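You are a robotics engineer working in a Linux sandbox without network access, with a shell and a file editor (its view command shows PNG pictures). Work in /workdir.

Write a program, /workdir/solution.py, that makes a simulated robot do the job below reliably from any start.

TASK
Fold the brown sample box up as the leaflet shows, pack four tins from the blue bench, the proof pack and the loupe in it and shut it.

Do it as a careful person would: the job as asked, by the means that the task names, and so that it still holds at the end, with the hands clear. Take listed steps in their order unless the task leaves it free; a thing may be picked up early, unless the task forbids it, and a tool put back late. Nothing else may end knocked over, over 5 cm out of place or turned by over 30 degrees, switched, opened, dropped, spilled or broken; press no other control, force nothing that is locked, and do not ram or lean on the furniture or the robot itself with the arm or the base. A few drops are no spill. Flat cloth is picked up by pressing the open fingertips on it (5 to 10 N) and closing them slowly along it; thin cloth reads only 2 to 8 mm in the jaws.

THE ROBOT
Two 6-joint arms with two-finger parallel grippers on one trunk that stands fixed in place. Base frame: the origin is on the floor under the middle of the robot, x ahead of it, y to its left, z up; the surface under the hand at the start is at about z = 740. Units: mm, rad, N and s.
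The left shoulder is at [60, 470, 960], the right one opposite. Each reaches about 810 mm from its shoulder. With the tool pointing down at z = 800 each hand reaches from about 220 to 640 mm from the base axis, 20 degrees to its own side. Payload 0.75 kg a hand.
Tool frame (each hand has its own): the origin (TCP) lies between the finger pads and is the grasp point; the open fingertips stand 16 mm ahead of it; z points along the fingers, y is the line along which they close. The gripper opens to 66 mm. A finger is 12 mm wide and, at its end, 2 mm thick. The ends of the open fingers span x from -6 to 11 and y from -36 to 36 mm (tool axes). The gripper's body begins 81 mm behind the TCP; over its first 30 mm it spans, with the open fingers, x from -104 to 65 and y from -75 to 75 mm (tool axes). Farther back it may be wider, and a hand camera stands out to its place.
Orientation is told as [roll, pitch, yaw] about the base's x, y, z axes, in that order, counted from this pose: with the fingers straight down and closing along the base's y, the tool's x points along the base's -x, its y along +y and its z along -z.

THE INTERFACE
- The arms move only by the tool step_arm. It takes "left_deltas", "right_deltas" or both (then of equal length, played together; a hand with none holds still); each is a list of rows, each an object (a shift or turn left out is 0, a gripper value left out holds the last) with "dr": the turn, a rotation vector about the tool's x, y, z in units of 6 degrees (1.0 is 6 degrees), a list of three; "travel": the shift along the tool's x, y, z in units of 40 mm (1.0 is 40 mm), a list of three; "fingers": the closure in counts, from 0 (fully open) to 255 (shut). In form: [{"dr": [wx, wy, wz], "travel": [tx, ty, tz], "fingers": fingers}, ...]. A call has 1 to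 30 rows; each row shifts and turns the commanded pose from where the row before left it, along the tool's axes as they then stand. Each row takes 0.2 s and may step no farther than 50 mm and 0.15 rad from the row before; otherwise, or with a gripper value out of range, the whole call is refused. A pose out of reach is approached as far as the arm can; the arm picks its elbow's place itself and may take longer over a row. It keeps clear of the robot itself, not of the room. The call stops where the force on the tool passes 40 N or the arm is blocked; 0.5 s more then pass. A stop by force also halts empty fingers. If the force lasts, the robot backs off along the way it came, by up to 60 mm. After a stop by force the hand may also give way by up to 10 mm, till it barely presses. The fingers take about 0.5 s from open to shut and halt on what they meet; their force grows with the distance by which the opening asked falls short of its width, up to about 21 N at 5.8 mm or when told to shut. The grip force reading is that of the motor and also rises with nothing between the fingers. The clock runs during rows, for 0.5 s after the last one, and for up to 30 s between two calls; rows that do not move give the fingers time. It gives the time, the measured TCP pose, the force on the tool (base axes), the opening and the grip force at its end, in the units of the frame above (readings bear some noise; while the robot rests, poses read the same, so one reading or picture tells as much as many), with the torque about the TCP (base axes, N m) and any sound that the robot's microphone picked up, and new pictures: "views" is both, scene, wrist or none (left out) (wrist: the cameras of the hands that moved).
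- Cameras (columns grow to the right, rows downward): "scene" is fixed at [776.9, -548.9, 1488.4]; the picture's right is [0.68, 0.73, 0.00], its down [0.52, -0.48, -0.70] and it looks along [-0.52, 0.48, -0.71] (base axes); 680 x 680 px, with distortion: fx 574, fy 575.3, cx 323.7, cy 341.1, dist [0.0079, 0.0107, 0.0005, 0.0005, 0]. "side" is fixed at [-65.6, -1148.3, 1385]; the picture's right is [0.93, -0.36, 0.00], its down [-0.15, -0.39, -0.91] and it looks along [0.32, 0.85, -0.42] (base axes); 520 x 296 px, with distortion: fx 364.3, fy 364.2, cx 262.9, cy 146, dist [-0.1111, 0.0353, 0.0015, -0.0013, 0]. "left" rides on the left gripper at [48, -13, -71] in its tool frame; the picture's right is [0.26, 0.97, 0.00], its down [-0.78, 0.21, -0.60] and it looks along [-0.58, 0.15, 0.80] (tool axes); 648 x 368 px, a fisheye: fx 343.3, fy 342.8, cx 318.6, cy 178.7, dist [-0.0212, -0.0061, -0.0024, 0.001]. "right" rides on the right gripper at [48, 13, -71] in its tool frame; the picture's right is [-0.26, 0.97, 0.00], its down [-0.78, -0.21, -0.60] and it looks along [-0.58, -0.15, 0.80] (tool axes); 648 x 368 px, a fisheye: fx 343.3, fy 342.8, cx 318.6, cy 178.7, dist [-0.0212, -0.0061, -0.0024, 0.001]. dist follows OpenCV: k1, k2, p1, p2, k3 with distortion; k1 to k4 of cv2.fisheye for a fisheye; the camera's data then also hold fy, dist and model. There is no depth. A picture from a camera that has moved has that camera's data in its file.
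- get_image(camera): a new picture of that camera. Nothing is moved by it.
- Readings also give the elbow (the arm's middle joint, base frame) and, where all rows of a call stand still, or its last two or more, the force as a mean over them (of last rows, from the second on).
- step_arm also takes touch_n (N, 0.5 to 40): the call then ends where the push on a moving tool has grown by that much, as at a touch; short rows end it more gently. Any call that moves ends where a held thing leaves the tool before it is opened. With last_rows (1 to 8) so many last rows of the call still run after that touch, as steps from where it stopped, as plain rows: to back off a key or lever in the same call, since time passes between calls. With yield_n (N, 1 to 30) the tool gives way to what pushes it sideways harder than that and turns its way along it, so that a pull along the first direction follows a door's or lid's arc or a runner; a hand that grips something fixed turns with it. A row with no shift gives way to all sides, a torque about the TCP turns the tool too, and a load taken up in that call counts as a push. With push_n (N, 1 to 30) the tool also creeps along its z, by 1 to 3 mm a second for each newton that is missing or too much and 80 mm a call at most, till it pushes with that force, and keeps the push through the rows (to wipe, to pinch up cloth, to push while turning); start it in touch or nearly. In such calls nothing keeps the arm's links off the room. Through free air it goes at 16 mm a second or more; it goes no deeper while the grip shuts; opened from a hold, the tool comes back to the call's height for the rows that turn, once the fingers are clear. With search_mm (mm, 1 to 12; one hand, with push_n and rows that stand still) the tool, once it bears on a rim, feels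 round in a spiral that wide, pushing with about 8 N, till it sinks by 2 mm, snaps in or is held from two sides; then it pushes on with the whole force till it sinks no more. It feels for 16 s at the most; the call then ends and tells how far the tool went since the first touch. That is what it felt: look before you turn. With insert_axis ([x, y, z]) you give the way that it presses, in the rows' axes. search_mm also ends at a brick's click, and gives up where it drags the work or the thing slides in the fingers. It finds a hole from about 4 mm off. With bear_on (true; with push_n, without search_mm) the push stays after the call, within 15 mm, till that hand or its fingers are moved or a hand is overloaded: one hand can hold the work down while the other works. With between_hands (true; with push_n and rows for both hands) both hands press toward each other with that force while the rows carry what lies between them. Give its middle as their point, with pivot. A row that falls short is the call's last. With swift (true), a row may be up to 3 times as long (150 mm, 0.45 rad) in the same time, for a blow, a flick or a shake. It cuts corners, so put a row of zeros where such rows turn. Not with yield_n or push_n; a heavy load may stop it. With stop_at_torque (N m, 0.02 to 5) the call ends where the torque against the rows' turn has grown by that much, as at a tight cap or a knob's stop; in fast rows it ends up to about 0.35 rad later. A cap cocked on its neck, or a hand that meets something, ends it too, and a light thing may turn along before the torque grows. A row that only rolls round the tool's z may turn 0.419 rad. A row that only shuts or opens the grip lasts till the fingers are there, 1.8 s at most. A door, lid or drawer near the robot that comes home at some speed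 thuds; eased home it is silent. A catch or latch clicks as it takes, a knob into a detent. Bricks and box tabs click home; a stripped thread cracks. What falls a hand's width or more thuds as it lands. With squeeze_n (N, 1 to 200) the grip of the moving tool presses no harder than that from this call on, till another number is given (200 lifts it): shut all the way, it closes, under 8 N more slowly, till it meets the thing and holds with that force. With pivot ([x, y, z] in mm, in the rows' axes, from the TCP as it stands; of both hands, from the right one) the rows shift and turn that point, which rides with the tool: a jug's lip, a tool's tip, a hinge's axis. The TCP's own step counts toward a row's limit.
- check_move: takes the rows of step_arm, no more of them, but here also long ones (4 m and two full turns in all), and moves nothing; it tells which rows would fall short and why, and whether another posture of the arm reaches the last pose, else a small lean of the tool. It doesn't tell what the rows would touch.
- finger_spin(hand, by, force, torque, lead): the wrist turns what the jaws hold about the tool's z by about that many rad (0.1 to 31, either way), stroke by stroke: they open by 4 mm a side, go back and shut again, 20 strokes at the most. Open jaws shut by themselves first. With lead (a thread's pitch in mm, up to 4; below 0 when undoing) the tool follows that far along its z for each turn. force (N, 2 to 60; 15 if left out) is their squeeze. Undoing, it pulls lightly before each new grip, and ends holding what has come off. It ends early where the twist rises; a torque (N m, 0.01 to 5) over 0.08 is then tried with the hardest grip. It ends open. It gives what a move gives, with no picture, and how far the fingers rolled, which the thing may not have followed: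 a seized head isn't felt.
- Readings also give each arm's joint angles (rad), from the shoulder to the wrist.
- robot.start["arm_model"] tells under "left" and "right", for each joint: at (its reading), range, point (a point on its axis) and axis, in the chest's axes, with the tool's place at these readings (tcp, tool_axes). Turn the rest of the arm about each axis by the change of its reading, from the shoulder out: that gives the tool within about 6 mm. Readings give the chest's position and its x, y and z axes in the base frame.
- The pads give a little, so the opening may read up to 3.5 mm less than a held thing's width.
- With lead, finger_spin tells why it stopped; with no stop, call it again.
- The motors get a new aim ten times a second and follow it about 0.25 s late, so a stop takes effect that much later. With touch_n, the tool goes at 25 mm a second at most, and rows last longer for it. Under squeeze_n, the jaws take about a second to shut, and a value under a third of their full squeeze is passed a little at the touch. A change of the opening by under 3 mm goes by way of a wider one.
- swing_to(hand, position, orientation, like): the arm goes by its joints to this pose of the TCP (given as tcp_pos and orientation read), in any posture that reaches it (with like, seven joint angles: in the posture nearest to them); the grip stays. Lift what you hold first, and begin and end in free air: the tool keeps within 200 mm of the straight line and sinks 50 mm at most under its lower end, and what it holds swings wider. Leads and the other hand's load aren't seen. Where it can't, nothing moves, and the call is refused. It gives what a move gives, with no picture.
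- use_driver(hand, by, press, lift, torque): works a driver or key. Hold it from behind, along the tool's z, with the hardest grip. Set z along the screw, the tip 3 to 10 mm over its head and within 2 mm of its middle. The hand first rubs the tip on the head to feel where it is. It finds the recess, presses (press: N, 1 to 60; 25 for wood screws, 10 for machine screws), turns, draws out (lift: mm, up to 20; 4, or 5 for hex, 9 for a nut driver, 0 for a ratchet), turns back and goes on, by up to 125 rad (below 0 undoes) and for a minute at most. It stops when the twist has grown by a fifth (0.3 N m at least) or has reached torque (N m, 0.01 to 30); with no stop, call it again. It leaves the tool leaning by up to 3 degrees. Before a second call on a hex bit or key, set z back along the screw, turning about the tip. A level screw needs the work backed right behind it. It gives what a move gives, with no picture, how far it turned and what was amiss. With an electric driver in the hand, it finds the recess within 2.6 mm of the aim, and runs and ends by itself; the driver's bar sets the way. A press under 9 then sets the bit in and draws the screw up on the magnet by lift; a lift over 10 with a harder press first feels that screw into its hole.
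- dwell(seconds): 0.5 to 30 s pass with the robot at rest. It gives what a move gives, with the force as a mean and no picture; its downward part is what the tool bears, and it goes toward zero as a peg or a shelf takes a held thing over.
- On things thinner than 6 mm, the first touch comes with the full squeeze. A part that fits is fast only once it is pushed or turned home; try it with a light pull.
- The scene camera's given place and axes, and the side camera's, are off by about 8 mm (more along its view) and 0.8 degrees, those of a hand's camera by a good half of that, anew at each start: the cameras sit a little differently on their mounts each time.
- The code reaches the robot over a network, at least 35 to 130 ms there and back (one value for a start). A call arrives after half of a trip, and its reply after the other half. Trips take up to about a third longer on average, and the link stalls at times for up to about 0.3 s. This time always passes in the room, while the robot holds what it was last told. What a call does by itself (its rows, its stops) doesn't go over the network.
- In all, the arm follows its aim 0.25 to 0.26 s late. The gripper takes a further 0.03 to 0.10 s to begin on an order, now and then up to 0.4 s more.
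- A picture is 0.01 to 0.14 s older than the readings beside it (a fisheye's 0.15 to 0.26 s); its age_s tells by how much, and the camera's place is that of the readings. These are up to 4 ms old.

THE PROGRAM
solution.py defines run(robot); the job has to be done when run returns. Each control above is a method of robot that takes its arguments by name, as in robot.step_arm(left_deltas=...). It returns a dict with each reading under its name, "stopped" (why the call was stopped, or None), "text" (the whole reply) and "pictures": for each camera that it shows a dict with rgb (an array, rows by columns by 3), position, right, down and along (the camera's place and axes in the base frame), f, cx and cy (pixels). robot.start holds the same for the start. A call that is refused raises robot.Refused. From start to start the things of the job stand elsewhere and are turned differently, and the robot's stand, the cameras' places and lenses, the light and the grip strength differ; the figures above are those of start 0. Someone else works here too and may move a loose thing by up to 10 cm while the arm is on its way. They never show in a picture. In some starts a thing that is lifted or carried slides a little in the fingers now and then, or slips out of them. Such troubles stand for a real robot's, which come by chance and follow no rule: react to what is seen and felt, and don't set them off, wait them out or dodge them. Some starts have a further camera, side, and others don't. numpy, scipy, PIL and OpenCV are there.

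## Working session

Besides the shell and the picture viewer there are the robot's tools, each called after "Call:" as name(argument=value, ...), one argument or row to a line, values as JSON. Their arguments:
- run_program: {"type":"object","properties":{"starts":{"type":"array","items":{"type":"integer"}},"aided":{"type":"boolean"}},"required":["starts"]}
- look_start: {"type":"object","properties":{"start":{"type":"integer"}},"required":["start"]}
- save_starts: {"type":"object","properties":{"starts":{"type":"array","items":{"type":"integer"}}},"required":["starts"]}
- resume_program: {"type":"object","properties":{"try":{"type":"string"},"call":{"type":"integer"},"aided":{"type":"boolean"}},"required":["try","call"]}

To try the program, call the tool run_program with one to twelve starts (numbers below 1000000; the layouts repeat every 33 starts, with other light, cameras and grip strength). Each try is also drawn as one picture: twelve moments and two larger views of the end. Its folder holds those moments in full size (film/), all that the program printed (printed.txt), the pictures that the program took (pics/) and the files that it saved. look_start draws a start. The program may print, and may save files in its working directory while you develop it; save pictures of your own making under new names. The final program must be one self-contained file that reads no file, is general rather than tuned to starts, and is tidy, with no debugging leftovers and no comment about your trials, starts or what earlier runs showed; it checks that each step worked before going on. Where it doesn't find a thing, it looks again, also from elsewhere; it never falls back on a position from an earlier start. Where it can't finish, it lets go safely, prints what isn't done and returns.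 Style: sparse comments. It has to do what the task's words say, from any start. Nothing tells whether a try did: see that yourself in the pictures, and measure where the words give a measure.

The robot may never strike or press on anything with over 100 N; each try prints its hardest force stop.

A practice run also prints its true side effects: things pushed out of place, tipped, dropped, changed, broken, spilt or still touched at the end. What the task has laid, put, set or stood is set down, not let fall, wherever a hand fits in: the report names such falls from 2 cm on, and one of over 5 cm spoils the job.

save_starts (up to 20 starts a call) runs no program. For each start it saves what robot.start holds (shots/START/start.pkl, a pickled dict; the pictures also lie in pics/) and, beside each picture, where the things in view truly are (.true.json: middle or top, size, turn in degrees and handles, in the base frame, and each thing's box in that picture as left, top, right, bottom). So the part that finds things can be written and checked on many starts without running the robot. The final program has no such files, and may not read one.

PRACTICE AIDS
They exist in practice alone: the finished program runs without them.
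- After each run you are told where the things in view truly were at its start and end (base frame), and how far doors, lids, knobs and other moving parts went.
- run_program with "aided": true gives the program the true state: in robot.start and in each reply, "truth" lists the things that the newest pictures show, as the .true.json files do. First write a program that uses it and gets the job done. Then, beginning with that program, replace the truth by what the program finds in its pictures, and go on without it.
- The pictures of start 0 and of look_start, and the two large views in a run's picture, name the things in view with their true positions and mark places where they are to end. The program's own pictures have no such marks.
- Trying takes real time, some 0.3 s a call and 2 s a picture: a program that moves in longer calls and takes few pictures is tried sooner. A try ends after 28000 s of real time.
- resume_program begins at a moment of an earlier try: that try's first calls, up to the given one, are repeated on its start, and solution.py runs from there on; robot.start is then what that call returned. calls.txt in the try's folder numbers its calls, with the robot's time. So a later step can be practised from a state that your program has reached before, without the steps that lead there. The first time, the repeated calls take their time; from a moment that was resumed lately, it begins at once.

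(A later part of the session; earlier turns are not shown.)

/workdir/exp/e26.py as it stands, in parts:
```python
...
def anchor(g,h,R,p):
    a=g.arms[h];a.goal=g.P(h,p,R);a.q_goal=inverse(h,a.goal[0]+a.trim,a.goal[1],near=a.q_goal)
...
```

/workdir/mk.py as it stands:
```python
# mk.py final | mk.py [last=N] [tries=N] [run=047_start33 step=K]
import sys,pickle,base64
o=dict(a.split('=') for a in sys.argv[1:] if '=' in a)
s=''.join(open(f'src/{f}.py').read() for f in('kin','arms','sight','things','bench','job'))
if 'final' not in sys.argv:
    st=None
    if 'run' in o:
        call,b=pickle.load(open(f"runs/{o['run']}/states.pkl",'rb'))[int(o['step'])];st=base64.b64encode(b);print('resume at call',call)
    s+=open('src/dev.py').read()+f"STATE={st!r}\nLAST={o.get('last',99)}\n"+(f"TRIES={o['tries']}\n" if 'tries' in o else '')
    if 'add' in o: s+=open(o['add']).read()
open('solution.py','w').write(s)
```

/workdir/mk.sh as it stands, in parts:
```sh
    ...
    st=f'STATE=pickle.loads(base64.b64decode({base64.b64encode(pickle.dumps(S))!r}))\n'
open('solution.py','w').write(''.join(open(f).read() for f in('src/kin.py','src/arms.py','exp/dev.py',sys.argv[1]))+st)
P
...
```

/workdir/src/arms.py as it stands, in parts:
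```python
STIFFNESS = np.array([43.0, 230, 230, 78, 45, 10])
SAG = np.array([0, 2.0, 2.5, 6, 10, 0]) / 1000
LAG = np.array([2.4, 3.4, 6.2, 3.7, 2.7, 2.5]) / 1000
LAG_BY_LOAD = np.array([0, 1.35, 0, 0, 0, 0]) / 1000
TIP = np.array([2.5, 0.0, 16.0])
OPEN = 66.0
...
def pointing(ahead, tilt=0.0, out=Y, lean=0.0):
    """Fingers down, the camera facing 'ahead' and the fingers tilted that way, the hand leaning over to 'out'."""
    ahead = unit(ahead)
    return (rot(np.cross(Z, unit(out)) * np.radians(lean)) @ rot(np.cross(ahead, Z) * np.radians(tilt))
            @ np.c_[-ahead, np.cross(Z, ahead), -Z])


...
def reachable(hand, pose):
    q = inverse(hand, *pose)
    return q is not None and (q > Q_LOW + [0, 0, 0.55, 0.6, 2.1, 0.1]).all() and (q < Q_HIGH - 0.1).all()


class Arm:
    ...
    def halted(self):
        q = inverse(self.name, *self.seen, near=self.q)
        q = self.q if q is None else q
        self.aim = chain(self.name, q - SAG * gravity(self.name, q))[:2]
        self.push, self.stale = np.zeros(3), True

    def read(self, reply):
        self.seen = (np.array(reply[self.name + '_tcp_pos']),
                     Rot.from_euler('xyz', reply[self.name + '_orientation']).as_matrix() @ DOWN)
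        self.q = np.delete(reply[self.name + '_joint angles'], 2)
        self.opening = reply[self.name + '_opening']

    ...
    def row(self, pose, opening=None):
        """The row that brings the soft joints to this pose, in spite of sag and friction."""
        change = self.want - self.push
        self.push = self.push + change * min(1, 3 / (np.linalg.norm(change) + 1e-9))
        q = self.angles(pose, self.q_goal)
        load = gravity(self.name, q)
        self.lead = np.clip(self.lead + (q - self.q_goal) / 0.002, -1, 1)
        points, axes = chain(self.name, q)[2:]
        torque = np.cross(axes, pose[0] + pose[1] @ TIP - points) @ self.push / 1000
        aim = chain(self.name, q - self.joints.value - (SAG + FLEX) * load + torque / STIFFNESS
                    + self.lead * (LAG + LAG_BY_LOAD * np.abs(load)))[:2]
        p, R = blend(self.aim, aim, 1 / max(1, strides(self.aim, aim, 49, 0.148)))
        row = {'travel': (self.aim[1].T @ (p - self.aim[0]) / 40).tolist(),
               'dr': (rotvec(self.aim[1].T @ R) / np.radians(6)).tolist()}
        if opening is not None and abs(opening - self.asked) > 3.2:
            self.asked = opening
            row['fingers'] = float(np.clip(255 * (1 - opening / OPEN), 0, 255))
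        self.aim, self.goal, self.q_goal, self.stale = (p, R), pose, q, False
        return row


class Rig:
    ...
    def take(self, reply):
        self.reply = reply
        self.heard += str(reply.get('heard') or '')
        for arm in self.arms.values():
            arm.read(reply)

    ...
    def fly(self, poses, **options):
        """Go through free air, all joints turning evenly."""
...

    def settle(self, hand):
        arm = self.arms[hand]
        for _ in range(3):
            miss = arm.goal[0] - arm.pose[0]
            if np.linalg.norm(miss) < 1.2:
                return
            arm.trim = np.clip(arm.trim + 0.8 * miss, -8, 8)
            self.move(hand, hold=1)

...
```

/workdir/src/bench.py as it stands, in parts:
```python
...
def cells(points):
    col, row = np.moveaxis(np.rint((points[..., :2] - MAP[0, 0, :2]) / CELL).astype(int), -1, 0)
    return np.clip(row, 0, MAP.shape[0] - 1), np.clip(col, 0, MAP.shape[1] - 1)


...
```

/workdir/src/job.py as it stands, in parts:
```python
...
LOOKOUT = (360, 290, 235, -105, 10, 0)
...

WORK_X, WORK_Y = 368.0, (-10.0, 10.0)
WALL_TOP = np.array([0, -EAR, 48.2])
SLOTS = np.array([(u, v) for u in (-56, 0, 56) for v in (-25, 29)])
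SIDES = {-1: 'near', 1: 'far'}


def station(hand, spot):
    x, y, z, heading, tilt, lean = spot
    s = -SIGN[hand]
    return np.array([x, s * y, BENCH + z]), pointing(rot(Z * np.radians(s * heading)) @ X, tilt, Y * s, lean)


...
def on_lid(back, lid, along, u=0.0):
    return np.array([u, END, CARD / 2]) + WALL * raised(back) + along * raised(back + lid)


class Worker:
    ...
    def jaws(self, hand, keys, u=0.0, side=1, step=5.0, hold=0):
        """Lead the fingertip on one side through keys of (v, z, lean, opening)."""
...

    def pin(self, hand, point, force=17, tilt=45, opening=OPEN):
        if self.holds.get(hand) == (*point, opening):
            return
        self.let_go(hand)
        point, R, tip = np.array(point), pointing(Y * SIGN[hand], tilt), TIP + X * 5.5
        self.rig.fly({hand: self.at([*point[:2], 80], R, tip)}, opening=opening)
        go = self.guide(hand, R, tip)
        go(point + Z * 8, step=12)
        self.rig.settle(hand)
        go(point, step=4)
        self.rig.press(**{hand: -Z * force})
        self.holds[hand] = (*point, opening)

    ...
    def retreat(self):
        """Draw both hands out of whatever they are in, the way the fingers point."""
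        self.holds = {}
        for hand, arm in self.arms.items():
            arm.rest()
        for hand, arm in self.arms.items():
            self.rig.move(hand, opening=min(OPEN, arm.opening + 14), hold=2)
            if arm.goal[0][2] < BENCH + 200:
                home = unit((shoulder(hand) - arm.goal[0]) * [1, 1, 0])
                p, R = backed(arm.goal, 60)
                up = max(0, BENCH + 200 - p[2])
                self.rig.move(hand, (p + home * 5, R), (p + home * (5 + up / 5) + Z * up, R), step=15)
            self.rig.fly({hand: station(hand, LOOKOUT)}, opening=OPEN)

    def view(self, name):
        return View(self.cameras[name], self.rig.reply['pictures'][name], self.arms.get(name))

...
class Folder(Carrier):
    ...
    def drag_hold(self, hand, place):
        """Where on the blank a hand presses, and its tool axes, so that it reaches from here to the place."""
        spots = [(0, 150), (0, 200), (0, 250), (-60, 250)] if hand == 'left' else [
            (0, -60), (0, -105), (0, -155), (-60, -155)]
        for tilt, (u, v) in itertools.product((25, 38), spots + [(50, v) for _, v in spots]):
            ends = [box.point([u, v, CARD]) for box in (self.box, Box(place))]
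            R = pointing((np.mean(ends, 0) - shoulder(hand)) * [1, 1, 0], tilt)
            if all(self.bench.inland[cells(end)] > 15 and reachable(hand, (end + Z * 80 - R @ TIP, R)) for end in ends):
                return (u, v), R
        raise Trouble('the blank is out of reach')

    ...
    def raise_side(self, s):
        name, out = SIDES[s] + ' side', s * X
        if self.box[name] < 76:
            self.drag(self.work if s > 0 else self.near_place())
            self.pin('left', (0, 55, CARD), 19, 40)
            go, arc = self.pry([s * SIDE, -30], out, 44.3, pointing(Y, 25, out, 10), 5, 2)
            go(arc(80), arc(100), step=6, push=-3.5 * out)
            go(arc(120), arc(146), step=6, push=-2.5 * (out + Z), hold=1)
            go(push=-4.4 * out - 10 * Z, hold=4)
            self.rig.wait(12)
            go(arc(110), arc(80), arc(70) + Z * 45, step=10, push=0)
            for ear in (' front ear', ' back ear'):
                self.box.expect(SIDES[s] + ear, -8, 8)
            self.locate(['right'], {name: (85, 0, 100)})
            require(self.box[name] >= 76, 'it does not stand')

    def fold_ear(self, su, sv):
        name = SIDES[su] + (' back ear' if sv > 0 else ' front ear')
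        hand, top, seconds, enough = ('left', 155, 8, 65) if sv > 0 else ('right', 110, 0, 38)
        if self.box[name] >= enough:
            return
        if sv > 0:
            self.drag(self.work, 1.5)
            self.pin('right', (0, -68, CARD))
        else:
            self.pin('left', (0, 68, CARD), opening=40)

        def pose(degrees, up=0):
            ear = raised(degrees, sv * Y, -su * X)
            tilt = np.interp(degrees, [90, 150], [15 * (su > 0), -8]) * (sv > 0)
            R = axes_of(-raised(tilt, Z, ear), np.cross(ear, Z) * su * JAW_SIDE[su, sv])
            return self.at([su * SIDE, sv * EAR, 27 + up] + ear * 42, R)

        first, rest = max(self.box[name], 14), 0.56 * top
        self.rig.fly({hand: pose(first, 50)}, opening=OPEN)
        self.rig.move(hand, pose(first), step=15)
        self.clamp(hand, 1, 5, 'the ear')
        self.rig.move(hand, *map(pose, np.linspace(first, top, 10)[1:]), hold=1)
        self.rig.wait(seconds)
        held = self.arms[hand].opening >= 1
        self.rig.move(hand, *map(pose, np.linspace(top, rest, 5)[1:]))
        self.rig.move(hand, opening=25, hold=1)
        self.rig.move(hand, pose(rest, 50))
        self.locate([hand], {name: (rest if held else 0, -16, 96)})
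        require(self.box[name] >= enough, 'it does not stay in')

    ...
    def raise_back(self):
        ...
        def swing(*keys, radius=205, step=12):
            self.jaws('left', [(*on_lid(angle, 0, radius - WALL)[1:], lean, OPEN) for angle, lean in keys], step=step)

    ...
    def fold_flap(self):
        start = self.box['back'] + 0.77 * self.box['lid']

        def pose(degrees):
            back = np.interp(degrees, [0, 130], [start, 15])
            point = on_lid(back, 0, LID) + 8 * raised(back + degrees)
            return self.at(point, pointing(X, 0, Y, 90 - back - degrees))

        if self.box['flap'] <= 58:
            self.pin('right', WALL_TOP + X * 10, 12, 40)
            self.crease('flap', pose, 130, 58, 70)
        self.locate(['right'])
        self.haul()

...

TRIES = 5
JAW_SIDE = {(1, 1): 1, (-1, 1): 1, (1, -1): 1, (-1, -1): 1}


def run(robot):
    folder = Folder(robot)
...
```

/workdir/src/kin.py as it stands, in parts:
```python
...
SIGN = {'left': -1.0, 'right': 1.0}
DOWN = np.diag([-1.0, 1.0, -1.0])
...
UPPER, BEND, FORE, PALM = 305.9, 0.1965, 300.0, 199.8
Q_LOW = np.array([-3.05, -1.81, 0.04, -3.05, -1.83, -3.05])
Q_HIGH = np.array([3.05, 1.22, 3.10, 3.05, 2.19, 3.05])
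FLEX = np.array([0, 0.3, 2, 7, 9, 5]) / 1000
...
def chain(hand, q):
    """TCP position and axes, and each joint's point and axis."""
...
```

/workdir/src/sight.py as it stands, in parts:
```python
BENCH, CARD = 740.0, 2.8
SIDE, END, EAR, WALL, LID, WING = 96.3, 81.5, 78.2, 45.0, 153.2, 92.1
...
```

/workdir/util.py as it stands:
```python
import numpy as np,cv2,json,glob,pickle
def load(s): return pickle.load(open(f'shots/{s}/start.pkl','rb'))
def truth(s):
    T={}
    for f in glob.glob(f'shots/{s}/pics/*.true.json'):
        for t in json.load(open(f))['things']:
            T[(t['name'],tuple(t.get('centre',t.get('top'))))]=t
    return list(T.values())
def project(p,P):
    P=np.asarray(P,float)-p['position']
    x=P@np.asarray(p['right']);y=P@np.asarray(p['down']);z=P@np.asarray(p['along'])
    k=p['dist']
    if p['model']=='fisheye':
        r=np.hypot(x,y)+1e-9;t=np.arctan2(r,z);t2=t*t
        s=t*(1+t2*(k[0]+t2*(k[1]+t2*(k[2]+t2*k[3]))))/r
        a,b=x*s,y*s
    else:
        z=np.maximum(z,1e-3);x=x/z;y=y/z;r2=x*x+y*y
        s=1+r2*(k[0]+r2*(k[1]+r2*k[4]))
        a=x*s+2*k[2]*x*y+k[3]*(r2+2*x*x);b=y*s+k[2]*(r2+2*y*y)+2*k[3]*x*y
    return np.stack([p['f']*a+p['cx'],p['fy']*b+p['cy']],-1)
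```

```bash
cd /workdir && python3 - <<'P'
s=open('src/job.py').read()
s=s.replace(" * su * JAW_SIDE[su, sv])"," * su)").replace("TRIES = 5\nJAW_SIDE = {(1, 1): 1, (-1, 1): 1, (1, -1): 1, (-1, -1): 1}\n\n\n","").replace("SIDES = {-1: 'near', 1: 'far'}\n","SIDES = {-1: 'near', 1: 'far'}\nTRIES = 5\n")
s=s.replace("WALL_TOP + X * 10, 12, 40)","WALL_TOP + X * 10, 12, 48)").replace("(0, 55, CARD), 19, 40)","(0, 58, CARD), 19)").replace("self.pin('right', (0, -68, CARD))","self.pin('right', (0, -70, CARD), tilt=50)")
s=s.replace("product((25, 38), spots + [(50, v) for _, v in spots])","product((8, 20, 32, 42), spots + [(50, v) for _, v in spots])")
s=s.replace("""            if all(self.bench.inland[cells(end)] > 15 and reachable(hand, (end + Z * 80 - R @ TIP, R)) for end in ends):
""","""            if all(self.bench.inland[cells(end)] > 15 and reachable(hand, (end + shift - R @ TIP, R))
                   for end in ends for shift in (Z * 80, -R[:, 0] * 45)):
""")
s=s.replace("""            self.jaws('left', [(*on_lid(angle, 0, radius - WALL)[1:], lean, OPEN) for angle, lean in keys], step=step)""","""            self.jaws('left', [(*on_lid(angle, 0, radius - WALL)[1:], lean, min(OPEN, 36 + lean))
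                               for angle, lean in keys], step=step)""")
open('src/job.py','w').write(s)
P
python3 mk.py tries=1; (python3 mock.py $(seq 0 16) > /tmp/m1 2>&1 & python3 mock.py $(seq 17 32) > /tmp/m2 2>&1; wait); cat /tmp/m1 /tmp/m2 | sed 's/ n[0-9]* h54 t0//g; s/ n[0-9]* / /g' | cut -c1-260
```

```text
## 0 END OK 911 s
   t(366,284)>(316,344) h12 t0; t(504,264)>(444,344) h12 t0; l(298,236)>(380,368) h12 t0; p(374,-395)>(0,-25); t(528,-269)>(-56,-21); t(272,-375)>(56,-21); t(316,344)>(0,31) h85 t0; t(444,344)>(56,39) h85 t12; l(380,368)>(-48,39) 16s
   reach 17:10 18:13 | q5 2:13 11:18 | lim 3:7 18:9 | stand 4:19 6:19 19:18 | hands 2:7 3:11 4:27 9:21 20:8
## 1 END OK 911 s
   t(561,218)>(580,216) h12 t0; t(448,247)>(452,344) h12 t0; l(319,249)>(316,344) h12 t0; p(320,-445)>(0,-25); t(377,-361)>(-56,-21); t(449,-370)>(56,-21); t(580,216)>(0,31); l(316,344)>(-48,39); t(452,344)>(48,27) h85 t0 16s
   reach 1:17 17:15 19:15 | q5 2:13 11:18 | lim 1:8 3:7 17:9 19:9 | stand 4:19 6:19 18:17 | hands 2:7 3:11 4:27 9:21 20:8
## 2 END OK 906 s
   t(566,175)>(580,200) h12 t0; t(488,224)>(540,296) h12 t0; l(338,214)>(316,344) h12 t0; p(336,-404)>(0,-25); t(461,-379)>(-56,-21); t(540,-393)>(56,-21); t(580,200)>(0,31); t(540,296)>(48,27); l(316,344)>(-48,39) 16s
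   reach 1:14 17:13 18:14 19:14 | q5 2:13 11:18 | lim 1:6 3:7 17:6 18:8 19:8 | stand 4:19 6:19 | hands 3:11 4:27 9:21 20:8
## 3 END OK 887 s
   t(353,257)>(316,344) h12 t0; l(435,276)>(412,352) h12 t0; p(475,-388)>(0,-25); t(328,-355)>(-56,-21); t(575,-290)>(56,-21); t(316,344)>(0,31); l(412,352)>(-48,39); t(481,353)>(48,27) 16s
   reach 17:15 18:14 19:14 | q5 2:13 11:18 | lim 3:7 17:9 18:9 19:8 | stand 4:19 6:19 | hands 2:7 3:11 4:27 9:21 20:8
## 4 END OK 882 s
   t(306,-177)>(284,-224) h12 t0; t(361,309)>(364,368) h12 t0; p(386,-289)>(0,-25); t(284,-224)>(56,-21); t(549,-310)>(-56,-21); t(364,368)>(0,31); t(621,284)>(56,39) h54 t12; l(433,379)>(-48,39) 16s
   reach 17:15 18:13 19:14 | q5 2:13 11:18 | lim 3:7 17:8 18:7 19:8 | stand 4:19 6:19 | hands 2:9 3:11 4:27 9:21 20:8
## 5 END OK 864 s
   t(412,-143)>(412,-224) h12 t0; p(305,-250)>(0,-25); t(412,-224)>(-56,-21); t(482,-208)>(56,-21); t(290,405)>(0,31) h85 t0; l(433,431)>(-48,39); t(535,429)>(48,27) h85 t0 15s
   reach 3:14 16:10 19:17 20:9 | q5 2:15 11:19 | lim 3:3 16:6 | stand 4:19 6:19 18:18 | hands 2:15 3:17 4:27 9:21 20:8
## 6 END OK 867 s
   t(361,-196)>(356,-232) h12 t0; p(437,-245)>(0,-25); t(356,-232)>(-56,-21); t(554,-180)>(56,-21); l(391,459)>(0,31); t(488,460)>(-48,39); t(561,471)>(48,39) 14s
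   reach 3:14 16:13 17:15 18:17 19:20 20:9 | q5 2:15 11:19 | lim 3:3 16:6 17:9 18:10 19:9 | stand 4:19 6:19 | hands 3:17 4:27 9:21 20:8
## 7 END OK 878 s
   t(531,291)>(540,296) h12 t0; t(420,329)>(420,344) h12 t0; p(541,-270)>(0,-25) h54 t12; t(304,-222)>(-56,-21); t(470,-241)>(56,-21); t(540,296)>(0,31); t(420,344)>(48,27); l(323,421)>(-48,39) 16s
   reach 17:14 18:14 19:15 | q5 2:13 11:18 | lim 3:7 17:9 18:8 19:8 | stand 4:19 6:19 | hands 2:5 3:11 4:27 9:21 20:8
## 8 END OK 840 s
   p(374,-276)>(0,-21); t(450,-227)>(56,-21); t(524,-239)>(-56,-21); t(379,419)>(0,31); t(461,431)>(48,27); l(685,339)>(-52,23) h54 t24 13s
   reach 3:14 15:10 17:18 18:17 20:9 | q5 2:19 11:19 | lim 3:3 15:6 17:8 18:8 | stand 4:19 6:19 | hands 3:24 4:27 9:21 20:8
## 9 END OK 891 s
   t(278,-181)>(276,-208) h12 t0; t(302,278)>(356,384) h12 t0; p(293,-299)>(0,-25); t(276,-208)>(-56,-21); t(539,-272)>(56,-21); l(285,373)>(0,31); t(356,384)>(-48,39); t(515,409)>(48,39) 12s
   reach 3:14 16:13 17:15 18:18 19:18 20:9 | q5 2:15 11:19 | lim 3:3 16:6 17:8 18:8 19:8 | stand 4:19 6:19 | hands 2:20 3:17 4:27 9:21 20:8
## 10 END OK 837 s
   p(404,-308)>(0,-25); t(389,-225)>(56,-21); t(566,-263)>(-56,-21); t(565,314)>(0,31); l(406,395)>(-48,39); t(309,397)>(48,27) 12s
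   reach 3:14 15:10 18:15 19:17 20:9 | q5 2:15 11:19 | lim 3:3 15:6 17:8 18:8 19:8 | stand 4:19 6:19 | hands 3:17 4:27 9:21 20:8
## 11 END OK 881 s
   t(287,-208)>(284,-224) h12 t0; l(561,234)>(580,232) h12 t0; p(535,-269)>(0,-25); t(284,-224)>(-56,-21); t(391,-278)>(56,-21); l(580,232)>(0,31); t(336,400)>(-48,39); t(501,380)>(48,39) 15s
   reach 17:19 18:15 19:13 | q5 2:13 11:18 | lim 1:10 3:7 17:10 | stand 4:19 6:19 | hands 2:10 3:11 4:27 9:21 20:8
## 12 END OK 908 s
   t(346,-216)>(348,-232) h12 t0; t(536,-143)>(548,-168) h12 t0; p(456,-172)>(452,-224) h12 t0; p(452,-224)>(0,-25); t(348,-232)>(56,-21); t(548,-168)>(-56,-21); l(518,411)>(0,31); t(356,454)>(-48,39); t(455,487)>(48,39) 12s
   reach 1:14 3:14 15:11 16:17 17:14 19:20 20:9 | q5 2:15 11:19 | lim 1:8 3:3 15:6 16:9 | stand 4:19 6:19 | hands 3:17 4:27 9:21 20:8
## 13 END OK 904 s
   t(369,352)>(372,368) h12 t0; t(529,277)>(572,272) h12 t0; l(288,303)>(268,336) h12 t0; p(287,-257)>(0,-25); t(491,-318)>(-56,-21); t(400,-405)>(56,-21); t(572,272)>(0,31) h85 t0; l(268,336)>(-56,39) h85 t12; t(372,368)>(48,27) h85 t0 14s
   reach 17:15 19:13 | q5 2:13 11:18 | lim 3:7 19:9 | stand 4:19 6:19 | hands 2:7 3:11 4:27 9:21 20:8
## 14 END OK 876 s
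   t(337,352)>(332,360) h12 t0; l(494,315)>(516,328) h12 t0; p(457,-313)>(0,-25); t(578,-182)>(56,-25) h54 t12; t(374,-312)>(-56,-21); l(516,328)>(0,31); t(332,360)>(-48,39); t(595,328)>(48,31) 14s
   reach 17:18 18:15 19:17 | q5 2:13 11:18 | lim 3:7 17:8 18:8 19:8 | stand 4:19 6:19 | hands 2:10 3:11 4:27 9:21 20:8
## 15 END OK 878 s
   t(325,342)>(316,344) h12 t0; t(380,-249)>(404,-256) h12 t0; p(373,-324)>(0,-25) h54 t12; t(404,-256)>(-56,-21); t(573,-216)>(56,-21); t(316,344)>(0,31); t(430,363)>(48,27); l(573,353)>(-48,39) 14s
   reach 16:18 17:15 18:14 19:18 | q5 2:13 11:18 | lim 3:7 16:10 17:8 18:8 19:8 | stand 4:19 6:19 | hands 2:7 3:11 4:27 9:21 20:8
## 16 END OK 862 s
   t(335,287)>(316,344) h12 t0; p(495,-331)>(0,-25); t(369,-359)>(-56,-21); t(582,-312)>(56,-21); l(588,229)>(0,31); t(316,344)>(-48,39); t(467,363)>(48,39) 14s
   reach 17:11 18:14 19:13 | q5 2:13 11:18 | lim 3:7 17:7 18:8 19:8 | stand 4:19 6:19 | hands 2:8 3:11 4:27 9:21 20:8
## 17 END OK 903 s
   t(513,227)>(580,232) h12 t0; t(359,280)>(316,344) h12 t0; l(424,268)>(420,344) h12 t0; p(546,-341)>(0,-25); t(322,-345)>(-56,-21); t(610,-427)>(56,-21); t(580,232)>(0,31); t(316,344)>(48,27); l(420,344)>(-48,39) 17s
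   reach 17:17 18:14 19:13 | q5 2:13 11:18 | lim 1:10 3:7 17:10 18:9 19:9 | stand 4:19 6:19 | hands 2:7 3:11 4:27 9:21 20:8
## 18 END OK 906 s
   t(546,106)>(580,136) h12 t12; t(327,226)>(316,344) h12 t0; l(502,184)>(580,216) h12 t0; p(469,-414)>(0,-25); t(578,-367)>(-56,-21); t(303,-449)>(56,-21); t(580,136)>(0,31) h54 t12; l(580,216)>(-48,39); t(316,344)>(48,27) 15s
   reach 1:17 17:14 18:13 19:14 | q5 2:13 11:18 | lim 1:8 3:7 17:6 18:8 19:8 | stand 4:19 6:19 | hands 2:12 3:11 4:27 9:21 20:8
## 19 END OK 882 s
   t(286,-179)>(284,-208) h12 t0; p(366,-188)>(364,-248) h12 t0; p(364,-248)>(0,-25); t(284,-208)>(-56,-21); t(462,-210)>(56,-21); t(307,417)>(0,31); l(449,432)>(-52,27); t(469,504)>(48,27) 16s
   reach 3:14 16:10 19:17 20:9 | q5 2:15 11:19 | lim 3:3 16:6 | stand 4:19 6:19 | hands 2:14 3:17 4:27 9:21 20:8
## 20 END OK 862 s
   t(391,330)>(412,352) h12 t0; p(530,-261)>(0,-25); t(310,-238)>(-56,-21); t(632,-251)>(56,-25) h54 t12; t(412,352)>(0,31); t(496,389)>(48,31); l(389,457)>(-48,39) 15s
   reach 17:13 18:13 19:15 | q5 2:13 11:18 | lim 3:7 17:8 18:8 19:8 | stand 4:19 6:19 | hands 2:13 3:11 4:27 9:21 20:8
## 21 END OK 855 s
   l(500,316)>(500,344) h12 t0; p(590,-346)>(0,-21); t(433,-306)>(56,-21); t(618,-253)>(-56,-21) h54 t12; t(432,351)>(0,31); l(500,344)>(-48,39); t(620,338)>(48,27) 14s
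   reach 17:14 18:15 19:16 | q5 2:18 11:18 | lim 3:7 17:8 18:8 19:8 | stand 4:19 6:19 | hands 2:17 3:12 4:27 9:21 20:8
## 22 END OK 913 s
   t(537,209)>(580,208) h12 t0; t(368,218)>(308,344) h12 t0; l(372,307)>(388,360) h12 t0; p(461,-458)>(0,-25); t(472,-370)>(-56,-21); t(344,-429)>(56,-21); t(580,208)>(0,31); t(308,344)>(48,27); l(388,360)>(-48,39) 16s
   reach 1:17 17:15 18:14 19:14 | q5 2:13 11:18 | lim 1:7 3:7 17:7 18:8 19:8 | stand 4:19 6:19 | hands 3:11 4:27 9:21 20:8
## 23 END OK 883 s
   t(313,316)>(316,344) h12 t0; l(435,285)>(436,344) h12 t0; p(430,-308)>(0,-25); t(562,-249)>(-56,-21); t(317,-328)>(56,-21); t(316,344)>(0,31); l(436,344)>(-48,39); t(543,310)>(48,27) 15s
   reach 17:15 18:13 19:14 | q5 2:13 11:18 | lim 3:7 17:8 18:8 19:8 | stand 4:19 6:19 | hands 2:6 3:11 4:27 9:21 20:8
## 24 END OK 835 s
   p(386,-320)>(0,-25); t(462,-279)>(-56,-21); t(549,-331)>(56,-21); t(610,250)>(0,31) h54 t12; l(537,337)>(-48,39); t(270,390)>(48,27) 14s
   reach 17:13 18:13 19:15 | q5 2:13 11:18 | lim 3:7 17:7 18:8 19:9 | stand 4:19 6:19 | hands 2:7 3:11 4:27 9:21 20:8
## 25 END OK 863 s
   l(348,290)>(316,344) h12 t0; p(456,-316)>(0,-25); t(374,-305)>(-56,-21); t(531,-332)>(56,-21); l(316,344)>(0,31); t(430,393)>(-48,39); t(551,365)>(48,39) 15s
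   reach 17:16 18:13 19:13 | q5 2:13 11:18 | lim 3:7 17:9 18:9 | stand 4:19 6:19 | hands 2:9 3:11 4:27 9:21 20:8
## 26 END OK 884 s
   l(369,351)>(372,368) h12 t0; t(585,270)>(596,288) h12 t0; p(544,-261)>(0,-25) h54 t12; t(435,-344)>(-56,-21); t(561,-333)>(56,-21); t(596,288)>(0,31); l(372,368)>(-48,39); t(475,384)>(48,27) 15s
   reach 1:9 2:16 14:15 17:11 18:14 19:14 | q5 2:18 11:18 | lim 3:7 17:8 18:8 19:8 | stand 4:19 6:19 | hands 2:12 3:12 4:27 9:21 20:8
## 27 END OK 926 s
   t(420,426)>(420,440) h12 t0; t(604,-103)>(636,-136) h12 t24; t(374,-194)>(372,-232) h12 t0; p(489,-158)>(492,-224) h12 t0; p(492,-224)>(0,-25); t(372,-232)>(-56,-21); t(636,-136)>(60,-25) h54 t34; t(420,440)>(0,31); t(580,398)>(48,31); l(578,505)>(-48,39) 1
   reach 1:15 3:14 19:17 20:9 | q5 2:19 11:19 | lim 1:4 3:3 | stand 4:19 6:19 | hands 3:24 4:27 9:21 20:8
## 28 END OK 882 s
   t(358,-219)>(356,-232) h12 t0; t(355,345)>(324,376) h12 t0; p(508,-221)>(0,-25); t(356,-232)>(-56,-21); t(582,-286)>(56,-21); t(324,376)>(0,31); t(507,405)>(48,27); l(357,448)>(-48,39) 11s
   reach 3:14 16:13 17:18 18:17 19:15 20:9 | q5 2:19 11:19 | lim 3:3 16:6 17:8 18:8 19:8 | stand 4:19 6:19 | hands 3:24 4:27 9:21 20:8
## 29 END OK 901 s
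   t(549,276)>(548,288) h12 t0; t(451,294)>(452,344) h12 t0; l(318,310)>(316,344) h12 t0; p(535,-325)>(0,-25); t(344,-304)>(-56,-21); t(458,-416)>(56,-21); t(548,288)>(0,31); l(316,344)>(-48,39); t(452,344)>(48,27) 16s
   reach 17:17 18:15 19:13 | q5 2:13 11:18 | lim 3:7 17:8 18:8 19:8 | stand 4:19 6:19 | hands 2:9 3:11 4:27 9:21 20:8
## 30 END OK 885 s
   t(528,288)>(540,296) h12 t0; l(345,274)>(316,344) h12 t0; p(397,-370)>(0,-25); t(287,-341)>(-56,-21); t(535,-321)>(56,-21); t(540,296)>(0,31); l(316,344)>(-48,39); t(381,362)>(48,27) 12s
   reach 17:14 18:15 19:14 | q5 2:13 11:18 | lim 3:7 19:9 | stand 4:19 6:19 | hands 2:8 3:11 4:27 9:21 20:8
## 31 END OK 873 s
   t(460,196)>(460,344) h12 t0; p(327,-384)>(0,-25); t(586,-280)>(56,-21); t(414,-388)>(-56,-21); l(549,306)>(0,31) h85 t0; t(460,344)>(-48,39); t(295,361)>(48,39) h85 t0 13s
   reach 15:17 17:15 19:14 | q5 2:13 11:18 | lim 3:7 | stand 4:19 6:19 19:18 | hands 2:7 3:11 4:27 9:21 20:8
## 32 END OK 886 s
   t(360,-186)>(356,-232) h12 t0; p(459,-173)>(460,-224) h12 t0; p(460,-224)>(0,-25); t(356,-232)>(-56,-21); t(583,-209)>(56,-21); l(538,351)>(0,31); t(373,463)>(-48,39); t(589,435)>(48,39) 12s
   reach 3:14 16:13 17:13 18:20 20:9 | q5 2:15 11:19 | lim 3:3 16:6 | stand 4:19 6:19 | hands 3:17 4:27 9:21 20:8
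```

```bash
cd /workdir && python3 - <<'P'
s=open('src/job.py').read()
s=s.replace("WALL_TOP + X * 10, 12, 48)","WALL_TOP + X * 10, 12)").replace("(0, 58, CARD), 19)","(0, 62, CARD), 19)").replace("(0, -70, CARD), tilt=50)","(0, -72, CARD))")
s=s.replace("force=17, tilt=45, opening","force=17, opening").replace("pointing(Y * SIGN[hand], tilt), TIP + X * 5.5","pointing(Y * SIGN[hand], 48), TIP + X * 5.5").replace("(-10.0, 10.0)","(-10.0, 4.0)")
s=s.replace("""            self.rig.fly({hand: station(hand, LOOKOUT)}, opening=OPEN)

""","""            self.rig.fly({hand: station(hand, LOOKOUT)}, opening=OPEN)
            self.rig.anchor(hand)

""")
open('src/job.py','w').write(s)
s=open('src/arms.py').read()
s=s.replace("""        aim = chain(self.name, q - self.joints.value - (SAG + FLEX) * load + torque / STIFFNESS
                    + self.lead * (LAG + LAG_BY_LOAD * np.abs(load)))[:2]
""","""        told = (q - self.joints.value - (SAG + FLEX) * load + torque / STIFFNESS
                + self.lead * (LAG + LAG_BY_LOAD * np.abs(load)))
        aim = chain(self.name, np.clip(told, Q_LOW, Q_HIGH))[:2]
""").replace("[0, 0, 0.55, 0.6, 2.1, 0.1]","[0, 0, 0.26, 0.6, 2.1, 0.1]")
s=s.replace("""    def settle(self""","""    def anchor(self, hand):
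        \"\"\"Tell the robot the aim outright, since a row that fell short leaves it unknown.\"\"\"
        p, R = self.arms[hand].aim
        try:
            self.take(self.robot.swing_to(hand=hand, position=p.tolist(),
                                          orientation=Rot.from_matrix(R @ DOWN).as_euler('xyz').tolist()))
        except self.robot.Refused:
            self.arms[hand].halted()

    def settle(self""")
open('src/arms.py','w').write(s)
s=open('src/kin.py').read().replace("-1.81, 0.04,","-1.81, 0.33,");open('src/kin.py','w').write(s)
import util
print([ (j['range']) for j in util.load(0)['arm_model']['left']['joints']] if 'joints' in util.load(0)['arm_model']['left'] else util.load(0)['arm_model']['left'].keys())
P
python3 mk.py tries=1; python3 mock.py 27 32 7 | grep -v '>'; python3 mk.py tries=2
```

```text
dict_keys(['at', 'range', 'point', 'axis', 'slides', 'tcp', 'tool_axes'])
## 27 END OK 927 s
   reach 1:15 3:18 17:19 18:18 19:17 20:14 | q5 2:19 11:19 | lim 1:4 3:4 | stand 4:19 6:19 | hands 3:30 4:24 20:9
## 32 END OK 886 s
   reach 3:18 16:13 17:13 20:14 | q5 2:14 11:19 | lim 3:4 16:6 | stand 4:19 6:19 | hands 3:15 4:24 20:9
## 7 END OK 878 s
   reach 17:14 18:14 19:15 | q5 2:13 11:18 | lim 3:7 17:9 18:8 19:8 | stand 4:19 6:19 | hands 2:5 3:11 4:24 20:8
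```

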